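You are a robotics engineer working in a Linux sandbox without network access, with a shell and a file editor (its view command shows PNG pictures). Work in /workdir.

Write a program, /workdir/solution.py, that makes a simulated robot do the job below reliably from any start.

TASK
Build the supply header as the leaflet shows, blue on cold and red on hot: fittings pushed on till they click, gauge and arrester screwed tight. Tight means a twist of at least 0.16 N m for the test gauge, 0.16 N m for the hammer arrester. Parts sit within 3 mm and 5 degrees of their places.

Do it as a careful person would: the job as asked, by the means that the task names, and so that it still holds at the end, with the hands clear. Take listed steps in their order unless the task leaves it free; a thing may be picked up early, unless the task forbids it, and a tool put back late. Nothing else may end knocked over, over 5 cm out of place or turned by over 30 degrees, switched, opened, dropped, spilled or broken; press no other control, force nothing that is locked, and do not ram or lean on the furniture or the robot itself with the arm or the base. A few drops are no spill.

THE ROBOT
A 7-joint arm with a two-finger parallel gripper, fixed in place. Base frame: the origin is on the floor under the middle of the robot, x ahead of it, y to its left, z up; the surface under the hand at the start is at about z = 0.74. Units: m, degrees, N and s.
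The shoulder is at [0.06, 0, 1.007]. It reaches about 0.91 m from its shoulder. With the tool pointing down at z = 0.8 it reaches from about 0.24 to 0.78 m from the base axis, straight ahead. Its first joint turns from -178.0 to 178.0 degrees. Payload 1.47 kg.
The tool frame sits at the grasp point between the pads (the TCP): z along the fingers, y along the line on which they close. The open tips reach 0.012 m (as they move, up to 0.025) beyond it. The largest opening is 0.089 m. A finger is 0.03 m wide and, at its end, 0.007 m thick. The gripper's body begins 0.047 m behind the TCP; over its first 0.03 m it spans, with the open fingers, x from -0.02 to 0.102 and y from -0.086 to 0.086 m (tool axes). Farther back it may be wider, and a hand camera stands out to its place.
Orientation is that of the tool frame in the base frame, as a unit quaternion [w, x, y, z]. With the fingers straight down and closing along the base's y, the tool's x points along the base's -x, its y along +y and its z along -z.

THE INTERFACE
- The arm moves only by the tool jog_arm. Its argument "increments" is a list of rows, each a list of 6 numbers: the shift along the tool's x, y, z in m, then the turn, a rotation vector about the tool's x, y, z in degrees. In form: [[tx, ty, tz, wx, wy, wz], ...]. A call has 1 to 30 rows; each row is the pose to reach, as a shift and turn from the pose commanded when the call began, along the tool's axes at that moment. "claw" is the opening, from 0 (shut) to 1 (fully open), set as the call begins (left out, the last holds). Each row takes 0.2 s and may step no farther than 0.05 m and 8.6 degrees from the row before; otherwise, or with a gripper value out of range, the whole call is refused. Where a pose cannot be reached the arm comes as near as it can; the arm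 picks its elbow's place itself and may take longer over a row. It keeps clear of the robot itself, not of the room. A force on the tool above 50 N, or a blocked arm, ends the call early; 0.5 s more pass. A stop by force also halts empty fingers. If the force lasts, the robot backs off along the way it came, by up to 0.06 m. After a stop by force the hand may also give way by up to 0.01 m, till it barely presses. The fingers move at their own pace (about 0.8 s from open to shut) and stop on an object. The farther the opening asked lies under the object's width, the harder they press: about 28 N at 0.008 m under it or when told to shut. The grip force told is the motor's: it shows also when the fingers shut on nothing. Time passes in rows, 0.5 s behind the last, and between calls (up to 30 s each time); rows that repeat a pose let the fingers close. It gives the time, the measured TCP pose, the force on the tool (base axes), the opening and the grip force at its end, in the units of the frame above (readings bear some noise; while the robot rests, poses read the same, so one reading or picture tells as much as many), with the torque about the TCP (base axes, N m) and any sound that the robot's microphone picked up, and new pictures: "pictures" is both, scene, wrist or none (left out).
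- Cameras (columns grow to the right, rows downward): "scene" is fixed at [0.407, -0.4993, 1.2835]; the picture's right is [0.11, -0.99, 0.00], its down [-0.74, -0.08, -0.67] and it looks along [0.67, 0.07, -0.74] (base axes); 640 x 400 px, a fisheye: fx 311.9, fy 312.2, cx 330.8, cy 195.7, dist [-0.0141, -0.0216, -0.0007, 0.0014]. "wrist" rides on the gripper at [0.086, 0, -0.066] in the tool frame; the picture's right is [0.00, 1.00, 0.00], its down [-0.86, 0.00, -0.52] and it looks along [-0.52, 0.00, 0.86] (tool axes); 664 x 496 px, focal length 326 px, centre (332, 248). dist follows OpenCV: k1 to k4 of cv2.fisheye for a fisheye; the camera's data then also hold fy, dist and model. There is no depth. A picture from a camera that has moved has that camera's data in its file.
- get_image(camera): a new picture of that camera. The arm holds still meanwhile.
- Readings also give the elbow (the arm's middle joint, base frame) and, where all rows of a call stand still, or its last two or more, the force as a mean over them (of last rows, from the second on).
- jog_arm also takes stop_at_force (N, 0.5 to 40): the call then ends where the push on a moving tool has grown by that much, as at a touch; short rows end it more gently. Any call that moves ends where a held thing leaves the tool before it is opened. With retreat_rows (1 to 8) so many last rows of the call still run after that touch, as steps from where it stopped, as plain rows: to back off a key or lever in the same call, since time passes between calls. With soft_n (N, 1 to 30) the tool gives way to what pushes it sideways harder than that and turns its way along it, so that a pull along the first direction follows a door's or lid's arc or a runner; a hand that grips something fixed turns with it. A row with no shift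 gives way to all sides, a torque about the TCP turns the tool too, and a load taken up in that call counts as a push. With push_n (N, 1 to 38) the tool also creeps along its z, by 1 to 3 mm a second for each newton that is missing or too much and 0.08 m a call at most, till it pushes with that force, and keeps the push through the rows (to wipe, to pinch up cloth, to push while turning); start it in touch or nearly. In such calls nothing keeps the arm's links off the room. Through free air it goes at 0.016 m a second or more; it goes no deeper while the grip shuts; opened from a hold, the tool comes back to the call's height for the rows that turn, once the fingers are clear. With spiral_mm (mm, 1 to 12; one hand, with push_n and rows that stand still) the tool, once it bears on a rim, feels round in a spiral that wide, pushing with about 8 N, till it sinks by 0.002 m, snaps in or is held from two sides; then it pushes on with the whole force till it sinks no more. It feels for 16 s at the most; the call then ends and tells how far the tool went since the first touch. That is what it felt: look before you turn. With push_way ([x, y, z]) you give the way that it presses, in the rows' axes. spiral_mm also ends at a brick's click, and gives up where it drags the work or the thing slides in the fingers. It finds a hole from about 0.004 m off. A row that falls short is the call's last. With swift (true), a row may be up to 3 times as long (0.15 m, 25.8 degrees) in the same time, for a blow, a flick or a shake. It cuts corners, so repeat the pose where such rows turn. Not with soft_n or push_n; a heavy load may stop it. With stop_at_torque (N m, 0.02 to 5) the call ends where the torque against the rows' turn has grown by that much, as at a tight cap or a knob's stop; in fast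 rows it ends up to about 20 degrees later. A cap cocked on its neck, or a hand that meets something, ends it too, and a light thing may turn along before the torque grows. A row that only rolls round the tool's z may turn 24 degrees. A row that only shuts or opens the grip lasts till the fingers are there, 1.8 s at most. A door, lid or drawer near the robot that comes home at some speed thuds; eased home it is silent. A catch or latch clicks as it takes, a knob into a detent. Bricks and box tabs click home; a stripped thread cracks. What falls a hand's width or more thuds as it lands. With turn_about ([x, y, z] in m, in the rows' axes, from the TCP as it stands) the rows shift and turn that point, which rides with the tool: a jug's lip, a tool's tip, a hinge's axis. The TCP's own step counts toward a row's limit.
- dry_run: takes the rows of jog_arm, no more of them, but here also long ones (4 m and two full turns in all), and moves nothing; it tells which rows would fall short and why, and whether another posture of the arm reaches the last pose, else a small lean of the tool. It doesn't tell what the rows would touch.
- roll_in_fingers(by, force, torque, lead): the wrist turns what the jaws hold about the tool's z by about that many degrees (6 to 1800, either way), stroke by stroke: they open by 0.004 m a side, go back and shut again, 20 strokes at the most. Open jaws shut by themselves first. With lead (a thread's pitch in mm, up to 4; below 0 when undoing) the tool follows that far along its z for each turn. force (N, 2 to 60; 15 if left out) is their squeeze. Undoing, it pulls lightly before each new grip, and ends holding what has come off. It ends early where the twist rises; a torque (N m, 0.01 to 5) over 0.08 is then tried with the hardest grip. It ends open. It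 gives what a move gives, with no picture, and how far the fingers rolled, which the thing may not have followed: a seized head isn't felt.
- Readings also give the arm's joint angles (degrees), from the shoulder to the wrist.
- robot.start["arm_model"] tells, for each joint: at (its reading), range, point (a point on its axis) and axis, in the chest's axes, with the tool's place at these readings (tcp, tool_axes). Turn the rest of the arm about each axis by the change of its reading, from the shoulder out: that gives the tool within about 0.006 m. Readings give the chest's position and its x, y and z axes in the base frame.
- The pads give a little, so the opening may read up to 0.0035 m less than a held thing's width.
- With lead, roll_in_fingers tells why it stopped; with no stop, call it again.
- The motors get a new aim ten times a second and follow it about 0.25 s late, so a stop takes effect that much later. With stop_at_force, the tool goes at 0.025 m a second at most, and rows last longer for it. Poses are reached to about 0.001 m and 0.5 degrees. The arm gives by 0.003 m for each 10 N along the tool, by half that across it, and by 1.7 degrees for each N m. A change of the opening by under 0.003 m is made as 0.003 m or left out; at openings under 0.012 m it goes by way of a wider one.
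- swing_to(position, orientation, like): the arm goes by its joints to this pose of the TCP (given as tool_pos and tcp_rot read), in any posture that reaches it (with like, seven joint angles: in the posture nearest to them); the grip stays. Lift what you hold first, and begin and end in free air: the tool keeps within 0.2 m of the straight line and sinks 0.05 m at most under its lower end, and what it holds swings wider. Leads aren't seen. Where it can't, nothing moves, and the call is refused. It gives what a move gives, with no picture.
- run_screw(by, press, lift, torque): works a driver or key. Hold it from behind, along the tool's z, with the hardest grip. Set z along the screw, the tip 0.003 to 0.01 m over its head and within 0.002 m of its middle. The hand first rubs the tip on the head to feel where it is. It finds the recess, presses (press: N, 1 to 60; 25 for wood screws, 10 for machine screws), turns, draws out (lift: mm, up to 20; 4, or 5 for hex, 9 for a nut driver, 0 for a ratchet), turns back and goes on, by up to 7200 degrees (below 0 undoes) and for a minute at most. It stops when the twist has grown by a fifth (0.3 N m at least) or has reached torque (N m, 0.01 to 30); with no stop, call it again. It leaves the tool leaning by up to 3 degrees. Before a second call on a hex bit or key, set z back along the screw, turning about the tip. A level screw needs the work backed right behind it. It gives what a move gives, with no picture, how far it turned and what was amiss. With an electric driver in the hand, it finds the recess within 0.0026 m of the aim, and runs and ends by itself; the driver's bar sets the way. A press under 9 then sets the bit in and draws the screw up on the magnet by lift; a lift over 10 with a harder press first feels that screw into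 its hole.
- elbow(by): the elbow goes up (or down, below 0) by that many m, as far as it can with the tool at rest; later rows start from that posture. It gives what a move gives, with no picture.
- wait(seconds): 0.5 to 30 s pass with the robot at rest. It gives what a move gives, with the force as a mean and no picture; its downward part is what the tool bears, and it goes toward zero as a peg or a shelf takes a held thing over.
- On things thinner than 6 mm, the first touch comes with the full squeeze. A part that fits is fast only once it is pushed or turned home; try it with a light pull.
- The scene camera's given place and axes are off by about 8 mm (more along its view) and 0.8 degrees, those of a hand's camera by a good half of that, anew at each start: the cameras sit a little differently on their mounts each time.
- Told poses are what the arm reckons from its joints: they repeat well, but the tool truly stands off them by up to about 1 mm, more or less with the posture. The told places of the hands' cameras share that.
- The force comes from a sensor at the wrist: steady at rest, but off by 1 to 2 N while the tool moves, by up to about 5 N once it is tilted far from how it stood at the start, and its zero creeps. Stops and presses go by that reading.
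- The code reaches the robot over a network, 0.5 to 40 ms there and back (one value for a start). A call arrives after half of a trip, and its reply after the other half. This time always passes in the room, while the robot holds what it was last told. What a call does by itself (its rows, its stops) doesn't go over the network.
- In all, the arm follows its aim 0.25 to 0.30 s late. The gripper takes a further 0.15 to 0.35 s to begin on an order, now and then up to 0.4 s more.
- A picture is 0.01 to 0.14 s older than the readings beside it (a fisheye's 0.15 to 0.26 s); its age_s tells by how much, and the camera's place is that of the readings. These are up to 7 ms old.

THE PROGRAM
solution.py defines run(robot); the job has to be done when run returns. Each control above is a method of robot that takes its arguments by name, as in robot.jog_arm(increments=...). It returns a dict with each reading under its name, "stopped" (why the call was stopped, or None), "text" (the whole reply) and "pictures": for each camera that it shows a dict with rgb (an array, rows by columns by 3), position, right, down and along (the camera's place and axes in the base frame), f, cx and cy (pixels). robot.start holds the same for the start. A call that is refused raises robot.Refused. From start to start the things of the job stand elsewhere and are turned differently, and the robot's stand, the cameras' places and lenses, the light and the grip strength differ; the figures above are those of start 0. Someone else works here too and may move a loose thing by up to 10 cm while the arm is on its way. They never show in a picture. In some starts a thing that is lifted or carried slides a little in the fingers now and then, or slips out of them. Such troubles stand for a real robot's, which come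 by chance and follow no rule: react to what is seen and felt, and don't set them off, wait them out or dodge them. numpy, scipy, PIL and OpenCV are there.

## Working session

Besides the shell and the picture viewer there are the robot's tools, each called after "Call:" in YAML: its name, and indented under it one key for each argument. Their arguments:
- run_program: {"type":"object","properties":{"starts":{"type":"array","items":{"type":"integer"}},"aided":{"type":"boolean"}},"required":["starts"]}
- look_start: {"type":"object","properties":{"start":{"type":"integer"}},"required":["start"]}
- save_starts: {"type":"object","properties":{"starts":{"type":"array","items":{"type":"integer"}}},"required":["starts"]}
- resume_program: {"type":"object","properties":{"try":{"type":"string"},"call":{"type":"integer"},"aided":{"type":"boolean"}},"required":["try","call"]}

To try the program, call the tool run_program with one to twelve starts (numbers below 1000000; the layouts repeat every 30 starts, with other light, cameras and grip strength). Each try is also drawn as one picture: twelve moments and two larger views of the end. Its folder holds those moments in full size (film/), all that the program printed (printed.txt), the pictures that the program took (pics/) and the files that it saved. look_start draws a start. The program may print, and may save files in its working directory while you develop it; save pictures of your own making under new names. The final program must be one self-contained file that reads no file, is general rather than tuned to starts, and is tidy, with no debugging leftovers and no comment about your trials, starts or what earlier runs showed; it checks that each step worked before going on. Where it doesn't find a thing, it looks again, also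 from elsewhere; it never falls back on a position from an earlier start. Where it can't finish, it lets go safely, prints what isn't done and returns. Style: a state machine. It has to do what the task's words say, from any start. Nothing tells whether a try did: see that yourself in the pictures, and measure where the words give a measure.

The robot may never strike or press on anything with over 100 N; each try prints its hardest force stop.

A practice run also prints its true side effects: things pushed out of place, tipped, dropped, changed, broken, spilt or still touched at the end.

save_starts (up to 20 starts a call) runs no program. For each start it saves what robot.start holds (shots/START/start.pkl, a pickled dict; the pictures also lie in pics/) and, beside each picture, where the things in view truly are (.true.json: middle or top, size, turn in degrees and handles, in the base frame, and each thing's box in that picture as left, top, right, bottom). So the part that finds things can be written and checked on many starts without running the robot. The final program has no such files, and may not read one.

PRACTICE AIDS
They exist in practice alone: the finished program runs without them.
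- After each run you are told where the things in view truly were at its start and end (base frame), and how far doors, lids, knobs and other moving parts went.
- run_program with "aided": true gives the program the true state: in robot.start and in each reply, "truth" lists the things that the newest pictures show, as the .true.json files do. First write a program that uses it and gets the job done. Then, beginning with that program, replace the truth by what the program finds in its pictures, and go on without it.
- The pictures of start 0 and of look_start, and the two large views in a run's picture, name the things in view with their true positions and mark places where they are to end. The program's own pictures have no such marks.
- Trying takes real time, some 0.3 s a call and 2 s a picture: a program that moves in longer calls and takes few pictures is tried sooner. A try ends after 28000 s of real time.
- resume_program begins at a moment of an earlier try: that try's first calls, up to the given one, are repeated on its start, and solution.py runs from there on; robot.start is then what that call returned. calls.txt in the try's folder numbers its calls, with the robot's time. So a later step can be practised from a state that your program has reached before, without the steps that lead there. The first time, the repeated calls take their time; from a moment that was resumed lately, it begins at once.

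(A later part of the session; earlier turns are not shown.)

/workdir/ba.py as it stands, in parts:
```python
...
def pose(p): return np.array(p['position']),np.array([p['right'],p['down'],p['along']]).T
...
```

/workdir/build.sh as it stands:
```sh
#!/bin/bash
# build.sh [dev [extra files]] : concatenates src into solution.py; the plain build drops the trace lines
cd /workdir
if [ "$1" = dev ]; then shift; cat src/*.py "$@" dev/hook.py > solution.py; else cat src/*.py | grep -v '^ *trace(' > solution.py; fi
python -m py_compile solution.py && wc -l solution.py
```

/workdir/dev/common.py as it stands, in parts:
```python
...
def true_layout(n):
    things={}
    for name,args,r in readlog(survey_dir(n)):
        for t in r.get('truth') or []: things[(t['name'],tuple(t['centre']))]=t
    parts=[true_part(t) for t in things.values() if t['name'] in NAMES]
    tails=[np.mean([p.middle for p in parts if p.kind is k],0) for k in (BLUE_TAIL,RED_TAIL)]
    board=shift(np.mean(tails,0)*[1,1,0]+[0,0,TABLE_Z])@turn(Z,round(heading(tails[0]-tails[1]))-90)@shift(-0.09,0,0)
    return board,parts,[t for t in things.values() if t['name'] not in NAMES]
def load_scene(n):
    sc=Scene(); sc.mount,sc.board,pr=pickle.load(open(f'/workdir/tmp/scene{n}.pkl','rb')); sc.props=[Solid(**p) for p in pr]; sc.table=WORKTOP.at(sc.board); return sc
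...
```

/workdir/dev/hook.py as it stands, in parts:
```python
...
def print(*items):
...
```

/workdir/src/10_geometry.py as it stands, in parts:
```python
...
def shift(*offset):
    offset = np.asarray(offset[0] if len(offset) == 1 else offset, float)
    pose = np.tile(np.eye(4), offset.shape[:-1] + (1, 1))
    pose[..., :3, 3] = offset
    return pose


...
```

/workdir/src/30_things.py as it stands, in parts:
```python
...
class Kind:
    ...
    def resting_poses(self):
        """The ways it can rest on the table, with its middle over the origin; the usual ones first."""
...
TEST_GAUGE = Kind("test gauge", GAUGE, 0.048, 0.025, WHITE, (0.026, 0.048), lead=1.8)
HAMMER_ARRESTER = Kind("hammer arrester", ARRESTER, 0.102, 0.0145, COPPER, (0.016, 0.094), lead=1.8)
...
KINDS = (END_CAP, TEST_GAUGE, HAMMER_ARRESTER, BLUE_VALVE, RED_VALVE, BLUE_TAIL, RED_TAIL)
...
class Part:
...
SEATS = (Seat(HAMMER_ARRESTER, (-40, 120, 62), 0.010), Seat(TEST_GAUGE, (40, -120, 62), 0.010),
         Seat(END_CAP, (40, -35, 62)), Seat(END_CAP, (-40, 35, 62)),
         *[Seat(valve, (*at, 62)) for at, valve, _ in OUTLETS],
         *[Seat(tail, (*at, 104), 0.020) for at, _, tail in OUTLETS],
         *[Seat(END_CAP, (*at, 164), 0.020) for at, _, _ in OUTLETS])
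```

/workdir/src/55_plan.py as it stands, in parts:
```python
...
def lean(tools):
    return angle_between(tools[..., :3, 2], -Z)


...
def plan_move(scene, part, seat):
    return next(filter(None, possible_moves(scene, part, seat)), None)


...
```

Call:
run_program:
  starts: [100,101,102,103,104,105,106,107,108,109]
  aided: false

```text
start 100: the program ran to its end; ended at 1502 s after 826 calls; force stops 0; side effects: none; picture: runs/027_start100/film.png
truly, at the start (base frame, m): blue shut-off valve middle [0.693, 0.29, 0.751], turned 92.0 degrees; blue pipe tail middle [0.7, 0.44, 0.785], turned -90.0 degrees; brass end cap middle [0.465, 0.232, 0.754], turned 69.0 degrees; blue shut-off valve middle [0.567, 0.313, 0.751], turned -11.0 degrees; blue pipe tail middle [0.7, 0.39, 0.785], turned -90.0 degrees; brass end cap middle [0.741, 0.214, 0.754], turned -56.0 degrees; brass end cap middle [0.773, 0.343, 0.754], turned -66.0 degrees; test gauge middle [0.741, 0.142, 0.764], turned -20.0 degrees; red shut-off valve middle [0.457, 0.117, 0.751], turned -138.0 degrees; red pipe tail middle [0.7, -0.26, 0.785], turned -90.0 degrees; brass end cap middle [0.48, -0.167, 0.754], turned -151.0 degrees; red shut-off valve middle [0.521, -0.091, 0.771], turned 133.0 degrees; red pipe tail middle [0.7, -0.21, 0.785], turned -90.0 degrees; brass end cap middle [0.882, -0.209, 0.754], turned -129.0 degrees; brass end cap middle [0.56, -0.195, 0.754], turned -73.0 degrees; hammer arrester middle [0.735, -0.091, 0.754], turned 123.0 degrees
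truly, at the end (base frame, m): blue shut-off valve middle [0.643, 0.205, 0.833], turned -90.0 degrees; blue pipe tail middle [0.65, 0.13, 0.884], turned -111.0 degrees; brass end cap middle [0.57, 0.125, 0.816], turned 31.0 degrees; blue shut-off valve middle [0.643, 0.13, 0.833], turned -89.0 degrees; blue pipe tail middle [0.65, 0.205, 0.884], turned -101.0 degrees; brass end cap middle [0.65, 0.055, 0.816], turned -89.0 degrees; brass end cap middle [0.65, 0.205, 0.918], turned -72.0 degrees; test gauge middle [0.65, -0.03, 0.826], turned -20.0 degrees; red shut-off valve middle [0.563, 0.05, 0.833], turned -90.0 degrees; red pipe tail middle [0.57, 0.05, 0.884], turned -73.0 degrees; brass end cap middle [0.57, -0.025, 0.918], turned -139.0 degrees; red shut-off valve middle [0.563, -0.025, 0.833], turned -90.0 degrees; red pipe tail middle [0.57, -0.025, 0.884], turned -89.0 degrees; brass end cap middle [0.57, 0.05, 0.918], turned -113.0 degrees; brass end cap middle [0.65, 0.13, 0.918], turned -47.0 degrees; hammer arrester middle [0.57, 0.21, 0.853], turned -86.0 degrees
found 16 parts
1: the hammer arrester is on
2: the test gauge is on
3: the end cap is on
4: the end cap is on
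5: the blue valve is on
6: the blue valve is on
7: the red valve is on
8: the red valve is on
9: the blue tail is on
10: the blue tail is on
11: the red tail is on
12: the red tail is on
13: the end cap is on
14: the end cap is on
15: the end cap is on
16: the end cap is on
the header is built

start 101: the program ran to its end; ended at 1496 s after 809 calls; force stops 0; side effects: none; picture: runs/027_start101/film.png
truly, at the start (base frame, m): blue shut-off valve middle [0.708, 0.027, 0.751], turned -157.0 degrees; blue pipe tail middle [0.806, -0.184, 0.785], turned -135.0 degrees; brass end cap middle [0.399, -0.262, 0.754], turned 136.0 degrees; blue shut-off valve middle [0.578, -0.034, 0.751], turned 163.0 degrees; blue pipe tail middle [0.771, -0.219, 0.785], turned -135.0 degrees; brass end cap middle [0.852, -0.322, 0.754], turned 108.0 degrees; brass end cap middle [0.863, -0.157, 0.754], turned 112.0 degrees; test gauge middle [0.492, -0.209, 0.764], turned -162.0 degrees; red shut-off valve middle [0.21, -0.54, 0.751], turned 104.0 degrees; red pipe tail middle [0.311, -0.679, 0.785], turned -135.0 degrees; brass end cap middle [0.252, -0.748, 0.754], turned -89.0 degrees; red shut-off valve middle [0.522, -0.481, 0.771], turned -61.0 degrees; red pipe tail middle [0.347, -0.643, 0.785], turned -135.0 degrees; brass end cap middle [0.335, -0.479, 0.754], turned -146.0 degrees; brass end cap middle [0.319, -0.541, 0.754], turned -6.0 degrees; hammer arrester middle [0.331, -0.294, 0.754], turned -178.0 degrees
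truly, at the end (base frame, m): blue shut-off valve middle [0.547, -0.363, 0.833], turned -135.0 degrees; blue pipe tail middle [0.552, -0.367, 0.884], turned -147.0 degrees; brass end cap middle [0.492, -0.314, 0.816], turned 84.0 degrees; blue shut-off valve middle [0.6, -0.31, 0.833], turned -134.0 degrees; blue pipe tail middle [0.605, -0.314, 0.884], turned -146.0 degrees; brass end cap middle [0.605, -0.314, 0.918], turned 36.0 degrees; brass end cap middle [0.439, -0.368, 0.918], turned 84.0 degrees; test gauge middle [0.439, -0.481, 0.826], turned 148.0 degrees; red shut-off valve middle [0.433, -0.363, 0.833], turned -134.0 degrees; red pipe tail middle [0.439, -0.368, 0.884], turned -114.0 degrees; brass end cap middle [0.386, -0.421, 0.918], turned -75.0 degrees; red shut-off valve middle [0.381, -0.416, 0.833], turned -135.0 degrees; red pipe tail middle [0.386, -0.421, 0.884], turned -122.0 degrees; brass end cap middle [0.499, -0.421, 0.816], turned -122.0 degrees; brass end cap middle [0.552, -0.367, 0.918], turned 23.0 degrees; hammer arrester middle [0.552, -0.254, 0.853], turned -174.0 degrees
found 16 parts
1: the hammer arrester is on
2: the test gauge is on
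3: the end cap is on
4: the end cap is on
5: the blue valve is on
6: the blue valve is on
7: the red valve is on
8: the red valve is on
9: the blue tail is on
10: the blue tail is on
11: the red tail is on
12: the red tail is on
13: the end cap is on
14: the end cap is on
15: the end cap is on
16: the end cap is on
the header is built

start 102: the program ran to its end; ended at 1110 s after 699 calls; force stops 0; side effects: none; picture: runs/027_start102/film.png
truly, at the start (base frame, m): blue shut-off valve middle [0.435, 0.183, 0.751], turned 121.0 degrees; blue pipe tail middle [0.7, 0.54, 0.785], turned -90.0 degrees; brass end cap middle [0.567, 0.681, 0.754], turned -152.0 degrees; blue shut-off valve middle [0.376, 0.397, 0.751], turned 128.0 degrees; blue pipe tail middle [0.7, 0.49, 0.785], turned -90.0 degrees; brass end cap middle [0.625, 0.506, 0.754], turned 2.0 degrees; brass end cap middle [0.766, 0.373, 0.754], turned 174.0 degrees; test gauge middle [0.457, 0.528, 0.764], turned -6.0 degrees; red shut-off valve middle [0.522, -0.197, 0.751], turned 146.0 degrees; red pipe tail middle [0.7, -0.16, 0.785], turned -90.0 degrees; brass end cap middle [0.711, 0.283, 0.754], turned 68.0 degrees; red shut-off valve middle [0.82, -0.078, 0.751], turned -54.0 degrees; red pipe tail middle [0.7, -0.11, 0.785], turned -90.0 degrees; brass end cap middle [0.586, -0.011, 0.754], turned 65.0 degrees; brass end cap middle [0.767, 0.035, 0.754], turned -77.0 degrees; hammer arrester middle [0.432, -0.051, 0.754], turned -130.0 degrees
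truly, at the end (base frame, m): blue shut-off valve middle [0.435, 0.183, 0.751], turned 121.0 degrees; blue pipe tail middle [0.7, 0.54, 0.785], turned -90.0 degrees; brass end cap middle [0.567, 0.681, 0.754], turned -152.0 degrees; blue shut-off valve middle [0.376, 0.397, 0.751], turned 128.0 degrees; blue pipe tail middle [0.7, 0.49, 0.785], turned -90.0 degrees; brass end cap middle [0.625, 0.506, 0.754], turned 2.0 degrees; brass end cap middle [0.766, 0.373, 0.754], turned 174.0 degrees; test gauge middle [0.33, 0.55, 0.764], turned 179.0 degrees; red shut-off valve middle [0.522, -0.197, 0.751], turned 146.0 degrees; red pipe tail middle [0.7, -0.16, 0.785], turned -90.0 degrees; brass end cap middle [0.43, 0.31, 0.754], turned 112.0 degrees; red shut-off valve middle [0.82, -0.078, 0.751], turned -54.0 degrees; red pipe tail middle [0.7, -0.11, 0.785], turned -90.0 degrees; brass end cap middle [0.586, -0.011, 0.754], turned 65.0 degrees; brass end cap middle [0.767, 0.035, 0.754], turned -77.0 degrees; hammer arrester middle [0.57, 0.31, 0.853], turned -141.0 degrees
found 21 parts
1: the hammer arrester is on
the part has left the fingers
the test gauge or a part near it has been moved
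not mounted: test gauge, end cap, end cap, blue valve, blue valve, red valve, red valve, blue tail, blue tail, red tail, red tail, end cap, end cap, end cap, end cap

start 103: the program ran to its end; ended at 1458 s after 813 calls; force stops 0; side effects: none; picture: runs/027_start103/film.png
truly, at the start (base frame, m): blue shut-off valve middle [0.485, 0.277, 0.751], turned 157.0 degrees; blue pipe tail middle [0.7, 0.54, 0.785], turned -90.0 degrees; brass end cap middle [0.747, 0.13, 0.754], turned 39.0 degrees; blue shut-off valve middle [0.776, 0.379, 0.751], turned -71.0 degrees; blue pipe tail middle [0.7, 0.49, 0.785], turned -90.0 degrees; brass end cap middle [0.777, 0.057, 0.754], turned -3.0 degrees; brass end cap middle [0.414, 0.325, 0.754], turned -14.0 degrees; test gauge middle [0.358, 0.391, 0.764], turned 82.0 degrees; red shut-off valve middle [0.572, -0.18, 0.751], turned -68.0 degrees; red pipe tail middle [0.7, -0.16, 0.785], turned -90.0 degrees; brass end cap middle [0.469, 0.178, 0.754], turned 140.0 degrees; red shut-off valve middle [0.815, -0.152, 0.751], turned -17.0 degrees; red pipe tail middle [0.7, -0.11, 0.785], turned -90.0 degrees; brass end cap middle [0.38, -0.163, 0.754], turned -47.0 degrees; brass end cap middle [0.71, -0.236, 0.754], turned 149.0 degrees; hammer arrester middle [0.665, -0.023, 0.754], turned -65.0 degrees
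truly, at the end (base frame, m): blue shut-off valve middle [0.643, 0.305, 0.833], turned -90.0 degrees; blue pipe tail middle [0.65, 0.23, 0.884], turned -110.0 degrees; brass end cap middle [0.65, 0.155, 0.816], turned 30.0 degrees; blue shut-off valve middle [0.643, 0.23, 0.833], turned -90.0 degrees; blue pipe tail middle [0.65, 0.305, 0.884], turned -92.0 degrees; brass end cap middle [0.65, 0.23, 0.918], turned -22.0 degrees; brass end cap middle [0.65, 0.305, 0.918], turned -30.0 degrees; test gauge middle [0.65, 0.07, 0.826], turned 60.0 degrees; red shut-off valve middle [0.563, 0.075, 0.833], turned -90.0 degrees; red pipe tail middle [0.57, 0.15, 0.884], turned -74.0 degrees; brass end cap middle [0.57, 0.225, 0.816], turned 82.0 degrees; red shut-off valve middle [0.563, 0.15, 0.833], turned -90.0 degrees; red pipe tail middle [0.57, 0.075, 0.884], turned -77.0 degrees; brass end cap middle [0.57, 0.075, 0.918], turned -23.0 degrees; brass end cap middle [0.57, 0.15, 0.918], turned 178.0 degrees; hammer arrester middle [0.57, 0.31, 0.853], turned -23.0 degrees
found 16 parts
1: the hammer arrester is on
2: the test gauge is on
3: the end cap is on
4: the end cap is on
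5: the blue valve is on
6: the blue valve is on
7: the red valve is on
8: the red valve is on
9: the blue tail is on
10: the blue tail is on
11: the red tail is on
12: the red tail is on
13: the end cap is on
14: the end cap is on
15: the end cap is on
16: the end cap is on
the header is built

start 104: the program ran to its end; ended at 1519 s after 812 calls; force stops 0; side effects: none; picture: runs/027_start104/film.png
truly, at the start (base frame, m): blue shut-off valve middle [0.561, 0.222, 0.751], turned 128.0 degrees; blue pipe tail middle [0.7, 0.34, 0.785], turned -90.0 degrees; brass end cap middle [0.496, -0.05, 0.754], turned 24.0 degrees; blue shut-off valve middle [0.867, 0.225, 0.751], turned -168.0 degrees; blue pipe tail middle [0.7, 0.29, 0.785], turned -90.0 degrees; brass end cap middle [0.486, 0.021, 0.754], turned 150.0 degrees; brass end cap middle [0.598, 0.401, 0.754], turned 4.0 degrees; test gauge middle [0.511, 0.133, 0.764], turned -161.0 degrees; red shut-off valve middle [0.517, -0.261, 0.751], turned 89.0 degrees; red pipe tail middle [0.7, -0.36, 0.785], turned -90.0 degrees; brass end cap middle [0.433, -0.215, 0.754], turned -133.0 degrees; red shut-off valve middle [0.5, -0.122, 0.751], turned -26.0 degrees; red pipe tail middle [0.7, -0.31, 0.785], turned -90.0 degrees; brass end cap middle [0.529, -0.446, 0.754], turned 78.0 degrees; brass end cap middle [0.69, -0.455, 0.754], turned -161.0 degrees; hammer arrester middle [0.43, -0.345, 0.754], turned -167.0 degrees
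truly, at the end (base frame, m): blue shut-off valve middle [0.643, 0.105, 0.833], turned -90.0 degrees; blue pipe tail middle [0.65, 0.03, 0.884], turned -110.0 degrees; brass end cap middle [0.65, -0.045, 0.816], turned 22.0 degrees; blue shut-off valve middle [0.643, 0.03, 0.833], turned -91.0 degrees; blue pipe tail middle [0.65, 0.105, 0.884], turned -112.0 degrees; brass end cap middle [0.57, 0.025, 0.816], turned -120.0 degrees; brass end cap middle [0.65, 0.105, 0.918], turned -9.0 degrees; test gauge middle [0.65, -0.13, 0.826], turned -174.0 degrees; red shut-off valve middle [0.563, -0.05, 0.833], turned -90.0 degrees; red pipe tail middle [0.57, -0.05, 0.884], turned -60.0 degrees; brass end cap middle [0.65, 0.03, 0.918], turned -113.0 degrees; red shut-off valve middle [0.563, -0.125, 0.833], turned -90.0 degrees; red pipe tail middle [0.57, -0.125, 0.884], turned -68.0 degrees; brass end cap middle [0.57, -0.125, 0.918], turned 98.0 degrees; brass end cap middle [0.57, -0.05, 0.918], turned -131.0 degrees; hammer arrester middle [0.57, 0.11, 0.853], turned -172.0 degrees
found 16 parts
1: the hammer arrester is on
2: the test gauge is on
3: the end cap is on
4: the end cap is on
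5: the blue valve is on
6: the blue valve is on
7: the red valve is on
8: the red valve is on
9: the blue tail is on
10: the blue tail is on
11: the red tail is on
12: the red tail is on
13: the end cap is on
14: the end cap is on
15: the end cap is on
16: the end cap is on
the header is built

start 105: the program ran to its end; ended at 1606 s after 908 calls; force stops 0; side effects: none; picture: runs/027_start105/film.png
truly, at the start (base frame, m): blue shut-off valve middle [0.731, 0.334, 0.751], turned 123.0 degrees; blue pipe tail middle [0.7, 0.49, 0.785], turned -90.0 degrees; brass end cap middle [0.347, 0.379, 0.754], turned 83.0 degrees; blue shut-off valve middle [0.568, 0.584, 0.751], turned 13.0 degrees; blue pipe tail middle [0.7, 0.44, 0.785], turned -90.0 degrees; brass end cap middle [0.477, 0.354, 0.754], turned -89.0 degrees; brass end cap middle [0.537, 0.425, 0.754], turned -78.0 degrees; test gauge middle [0.736, 0.18, 0.764], turned 62.0 degrees; red shut-off valve middle [0.361, -0.085, 0.751], turned 21.0 degrees; red pipe tail middle [0.7, -0.21, 0.785], turned -90.0 degrees; brass end cap middle [0.448, 0.048, 0.754], turned -127.0 degrees; red shut-off valve middle [0.55, -0.1, 0.751], turned -28.0 degrees; red pipe tail middle [0.7, -0.16, 0.785], turned -90.0 degrees; brass end cap middle [0.64, -0.342, 0.754], turned 132.0 degrees; brass end cap middle [0.415, -0.011, 0.754], turned -149.0 degrees; hammer arrester middle [0.532, -0.239, 0.754], turned -86.0 degrees
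truly, at the end (base frame, m): blue shut-off valve middle [0.643, 0.255, 0.833], turned -90.0 degrees; blue pipe tail middle [0.65, 0.18, 0.884], turned -119.0 degrees; brass end cap middle [0.57, 0.1, 0.918], turned 56.0 degrees; blue shut-off valve middle [0.643, 0.18, 0.833], turned -92.0 degrees; blue pipe tail middle [0.65, 0.255, 0.884], turned -98.0 degrees; brass end cap middle [0.57, 0.175, 0.816], turned -112.0 degrees; brass end cap middle [0.65, 0.255, 0.918], turned -91.0 degrees; test gauge middle [0.65, 0.02, 0.826], turned 55.0 degrees; red shut-off valve middle [0.563, 0.1, 0.833], turned -90.0 degrees; red pipe tail middle [0.57, 0.1, 0.884], turned -76.0 degrees; brass end cap middle [0.65, 0.105, 0.816], turned -161.0 degrees; red shut-off valve middle [0.563, 0.025, 0.833], turned -90.0 degrees; red pipe tail middle [0.57, 0.025, 0.884], turned -86.0 degrees; brass end cap middle [0.57, 0.025, 0.918], turned 128.0 degrees; brass end cap middle [0.65, 0.18, 0.918], turned -133.0 degrees; hammer arrester middle [0.57, 0.26, 0.853], turned 2.0 degrees
found 16 parts
the part has left the fingers
1: the hammer arrester is on
2: the test gauge is on
3: the end cap is on
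4: the end cap is on
5: the blue valve is on
6: the blue valve is on
7: the red valve is on
8: the red valve is on
9: the blue tail is on
10: the blue tail is on
11: the red tail is on
12: the red tail is on
13: the end cap is on
14: the end cap is on
the part has left the fingers
15: the end cap is on
16: the end cap is on
the header is built

start 106: the program ran to its end; ended at 1497 s after 831 calls; force stops 0; side effects: none; picture: runs/027_start106/film.png
truly, at the start (base frame, m): blue shut-off valve middle [0.744, 0.337, 0.751], turned -44.0 degrees; blue pipe tail middle [0.7, 0.54, 0.785], turned -90.0 degrees; brass end cap middle [0.409, 0.28, 0.754], turned -17.0 degrees; blue shut-off valve middle [0.447, 0.621, 0.751], turned 127.0 degrees; blue pipe tail middle [0.7, 0.49, 0.785], turned -90.0 degrees; brass end cap middle [0.449, 0.362, 0.754], turned 116.0 degrees; brass end cap middle [0.614, 0.444, 0.754], turned 165.0 degrees; test gauge middle [0.442, 0.51, 0.764], turned 20.0 degrees; red shut-off valve middle [0.498, -0.019, 0.751], turned -137.0 degrees; red pipe tail middle [0.7, -0.16, 0.785], turned -90.0 degrees; brass end cap middle [0.629, -0.146, 0.754], turned 81.0 degrees; red shut-off valve middle [0.747, 0.221, 0.751], turned 158.0 degrees; red pipe tail middle [0.7, -0.11, 0.785], turned -90.0 degrees; brass end cap middle [0.71, 0.096, 0.754], turned 23.0 degrees; brass end cap middle [0.671, -0.006, 0.754], turned -80.0 degrees; hammer arrester middle [0.444, 0.113, 0.754], turned 18.0 degrees
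truly, at the end (base frame, m): blue shut-off valve middle [0.643, 0.305, 0.833], turned -90.0 degrees; blue pipe tail middle [0.65, 0.23, 0.884], turned -118.0 degrees; brass end cap middle [0.57, 0.225, 0.816], turned -57.0 degrees; blue shut-off valve middle [0.643, 0.23, 0.833], turned -89.0 degrees; blue pipe tail middle [0.65, 0.305, 0.884], turned -96.0 degrees; brass end cap middle [0.57, 0.15, 0.918], turned 95.0 degrees; brass end cap middle [0.65, 0.305, 0.918], turned 151.0 degrees; test gauge middle [0.65, 0.07, 0.826], turned 0.0 degrees; red shut-off valve middle [0.563, 0.075, 0.833], turned -90.0 degrees; red pipe tail middle [0.57, 0.15, 0.884], turned -60.0 degrees; brass end cap middle [0.57, 0.075, 0.918], turned 93.0 degrees; red shut-off valve middle [0.563, 0.15, 0.833], turned -89.0 degrees; red pipe tail middle [0.57, 0.075, 0.884], turned -86.0 degrees; brass end cap middle [0.65, 0.155, 0.816], turned 37.0 degrees; brass end cap middle [0.65, 0.23, 0.918], turned -49.0 degrees; hammer arrester middle [0.57, 0.31, 0.852], turned 29.0 degrees
found 16 parts
1: the hammer arrester is on
2: the test gauge is on
3: the end cap is on
4: the end cap is on
5: the blue valve is on
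6: the blue valve is on
7: the red valve is on
8: the red valve is on
9: the blue tail is on
10: the blue tail is on
11: the red tail is on
12: the red tail is on
13: the end cap is on
14: the end cap is on
15: the end cap is on
16: the end cap is on
the header is built

start 107: the program ran to its end; ended at 1673 s after 897 calls; force stops 0; side effects: none; picture: runs/027_start107/film.png
truly, at the start (base frame, m): blue shut-off valve middle [0.365, 0.165, 0.751], turned 67.0 degrees; blue pipe tail middle [0.7, 0.24, 0.785], turned -90.0 degrees; brass end cap middle [0.403, 0.06, 0.754], turned 3.0 degrees; blue shut-off valve middle [0.498, 0.21, 0.751], turned 111.0 degrees; blue pipe tail middle [0.7, 0.19, 0.785], turned -90.0 degrees; brass end cap middle [0.636, 0.275, 0.754], turned -127.0 degrees; brass end cap middle [0.795, 0.188, 0.754], turned 170.0 degrees; test gauge middle [0.641, 0.353, 0.764], turned 125.0 degrees; red shut-off valve middle [0.735, -0.143, 0.751], turned -30.0 degrees; red pipe tail middle [0.7, -0.46, 0.785], turned -90.0 degrees; brass end cap middle [0.579, -0.395, 0.754], turned 146.0 degrees; red shut-off valve middle [0.357, -0.18, 0.751], turned -58.0 degrees; red pipe tail middle [0.7, -0.41, 0.785], turned -90.0 degrees; brass end cap middle [0.506, -0.316, 0.754], turned -101.0 degrees; hammer arrester middle [0.605, -0.302, 0.754], turned -88.0 degrees
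truly, at the end (base frame, m): blue shut-off valve middle [0.643, -0.07, 0.833], turned -90.0 degrees; blue pipe tail middle [0.65, -0.07, 0.884], turned -106.0 degrees; brass end cap middle [0.57, -0.075, 0.816], turned -6.0 degrees; blue shut-off valve middle [0.643, 0.005, 0.833], turned -91.0 degrees; blue pipe tail middle [0.65, 0.005, 0.884], turned -90.0 degrees; brass end cap middle [0.57, -0.15, 0.918], turned -159.0 degrees; brass end cap middle [0.65, 0.005, 0.918], turned 157.0 degrees; test gauge middle [0.65, -0.23, 0.826], turned 107.0 degrees; red shut-off valve middle [0.563, -0.225, 0.833], turned -90.0 degrees; red pipe tail middle [0.57, -0.15, 0.884], turned -71.0 degrees; brass end cap middle [0.65, -0.07, 0.918], turned 161.0 degrees; red shut-off valve middle [0.563, -0.15, 0.833], turned -91.0 degrees; red pipe tail middle [0.57, -0.225, 0.884], turned -82.0 degrees; brass end cap middle [0.65, -0.145, 0.816], turned -89.0 degrees; brass end cap middle [0.57, -0.225, 0.918], turned 161.0 degrees; hammer arrester middle [0.57, 0.01, 0.853], turned -174.0 degrees
found 16 parts
1: the hammer arrester is on
2: the test gauge is on
3: the end cap is on
4: the end cap is on
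5: the blue valve is on
stopped in row 4: the held thing left the tool; the commanded pose is now the measured one
6: the blue valve is on
stopped in row 4: the held thing left the tool; the commanded pose is now the measured one
7: the red valve is on
8: the red valve is on
9: the blue tail is on
10: the blue tail is on
11: the red tail is on
12: the red tail is on
13: the end cap is on
14: the end cap is on
15: the end cap is on
16: the end cap is on
the header is built

start 108: the program ran to its end; ended at 2008 s after 1086 calls; force stops 0; side effects: none; picture: runs/027_start108/film.png
truly, at the start (base frame, m): blue shut-off valve middle [0.736, 0.18, 0.751], turned 71.0 degrees; blue pipe tail middle [0.7, 0.34, 0.785], turned -90.0 degrees; brass end cap middle [0.772, -0.085, 0.754], turned -34.0 degrees; blue shut-off valve middle [0.561, 0.266, 0.751], turned -112.0 degrees; blue pipe tail middle [0.7, 0.29, 0.785], turned -90.0 degrees; brass end cap middle [0.642, 0.37, 0.754], turned 140.0 degrees; brass end cap middle [0.529, 0.427, 0.754], turned 114.0 degrees; test gauge middle [0.466, 0.122, 0.764], turned 57.0 degrees; red shut-off valve middle [0.607, -0.314, 0.751], turned -77.0 degrees; red pipe tail middle [0.7, -0.36, 0.785], turned -90.0 degrees; brass end cap middle [0.451, -0.26, 0.754], turned 97.0 degrees; red shut-off valve middle [0.466, 0.007, 0.751], turned -14.0 degrees; red pipe tail middle [0.7, -0.31, 0.785], turned -90.0 degrees; brass end cap middle [0.594, -0.424, 0.754], turned 44.0 degrees; brass end cap middle [0.471, -0.188, 0.754], turned 108.0 degrees; hammer arrester middle [0.75, -0.205, 0.754], turned 40.0 degrees
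truly, at the end (base frame, m): blue shut-off valve middle [0.643, 0.105, 0.833], turned -91.0 degrees; blue pipe tail middle [0.65, 0.03, 0.884], turned -123.0 degrees; brass end cap middle [0.65, -0.045, 0.816], turned -54.0 degrees; blue shut-off valve middle [0.643, 0.03, 0.833], turned -89.0 degrees; blue pipe tail middle [0.65, 0.105, 0.884], turned -105.0 degrees; brass end cap middle [0.65, 0.105, 0.918], turned 140.0 degrees; brass end cap middle [0.57, -0.05, 0.918], turned 78.0 degrees; test gauge middle [0.65, -0.13, 0.826], turned 38.0 degrees; red shut-off valve middle [0.563, -0.05, 0.833], turned -90.0 degrees; red pipe tail middle [0.57, -0.05, 0.884], turned -70.0 degrees; brass end cap middle [0.65, 0.03, 0.918], turned 120.0 degrees; red shut-off valve middle [0.563, -0.125, 0.833], turned -89.0 degrees; red pipe tail middle [0.57, -0.125, 0.884], turned -80.0 degrees; brass end cap middle [0.57, -0.125, 0.918], turned 52.0 degrees; brass end cap middle [0.57, 0.025, 0.816], turned 112.0 degrees; hammer arrester middle [0.57, 0.11, 0.853], turned -159.0 degrees
found 16 parts
1: the hammer arrester is on
2: the test gauge is on
the jaws didn't close squarely on the end cap
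3: the end cap is on
the part has left the fingers
4: the end cap is on
5: the blue valve is on
stopped in row 4: the held thing left the tool; the commanded pose is now the measured one
6: the blue valve is on
stopped in row 4: the held thing left the tool; the commanded pose is now the measured one
7: the red valve is on
8: the red valve is on
9: the blue tail is on
10: the blue tail is on
11: the red tail is on
12: the red tail is on
13: the end cap is on
14: the end cap is on
15: the end cap is on
16: the end cap is on
the header is built

start 109: the program ran to its end; ended at 1564 s after 867 calls; force stops 0; side effects: none; picture: runs/027_start109/film.png
truly, at the start (base frame, m): blue shut-off valve middle [0.5, 0.246, 0.751], turned -12.0 degrees; blue pipe tail middle [0.7, 0.54, 0.785], turned -90.0 degrees; brass end cap middle [0.486, 0.576, 0.754], turned 130.0 degrees; blue shut-off valve middle [0.765, 0.312, 0.751], turned 154.0 degrees; blue pipe tail middle [0.7, 0.49, 0.785], turned -90.0 degrees; brass end cap middle [0.525, 0.395, 0.754], turned 86.0 degrees; brass end cap middle [0.508, 0.341, 0.754], turned -170.0 degrees; test gauge middle [0.723, 0.23, 0.764], turned 79.0 degrees; red shut-off valve middle [0.552, -0.033, 0.751], turned -175.0 degrees; red pipe tail middle [0.7, -0.16, 0.785], turned -90.0 degrees; brass end cap middle [0.502, 0.13, 0.754], turned -36.0 degrees; red shut-off valve middle [0.543, -0.155, 0.751], turned 13.0 degrees; red pipe tail middle [0.7, -0.11, 0.785], turned -90.0 degrees; brass end cap middle [0.606, -0.222, 0.754], turned -156.0 degrees; brass end cap middle [0.439, 0.137, 0.754], turned 31.0 degrees; hammer arrester middle [0.868, -0.107, 0.754], turned 136.0 degrees
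truly, at the end (base frame, m): blue shut-off valve middle [0.643, 0.23, 0.833], turned -89.0 degrees; blue pipe tail middle [0.65, 0.23, 0.884], turned -118.0 degrees; brass end cap middle [0.57, 0.15, 0.918], turned 83.0 degrees; blue shut-off valve middle [0.643, 0.305, 0.833], turned -89.0 degrees; blue pipe tail middle [0.65, 0.305, 0.884], turned -97.0 degrees; brass end cap middle [0.65, 0.305, 0.918], turned 73.0 degrees; brass end cap middle [0.57, 0.225, 0.816], turned -165.0 degrees; test gauge middle [0.65, 0.07, 0.826], turned 75.0 degrees; red shut-off valve middle [0.563, 0.075, 0.833], turned -89.0 degrees; red pipe tail middle [0.57, 0.15, 0.884], turned -63.0 degrees; brass end cap middle [0.65, 0.155, 0.816], turned -31.0 degrees; red shut-off valve middle [0.563, 0.15, 0.833], turned -90.0 degrees; red pipe tail middle [0.57, 0.075, 0.884], turned -80.0 degrees; brass end cap middle [0.57, 0.075, 0.918], turned -136.0 degrees; brass end cap middle [0.65, 0.23, 0.918], turned 17.0 degrees; hammer arrester middle [0.57, 0.31, 0.853], turned -15.0 degrees
found 16 parts
1: the hammer arrester is on
2: the test gauge is on
3: the end cap is on
4: the end cap is on
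5: the blue valve is on
6: the blue valve is on
7: the red valve is on
8: the red valve is on
9: the blue tail is on
10: the blue tail is on
11: the red tail is on
12: the red tail is on
13: the end cap is on
14: the end cap is on
15: the end cap is on
16: the end cap is on
the header is built
```

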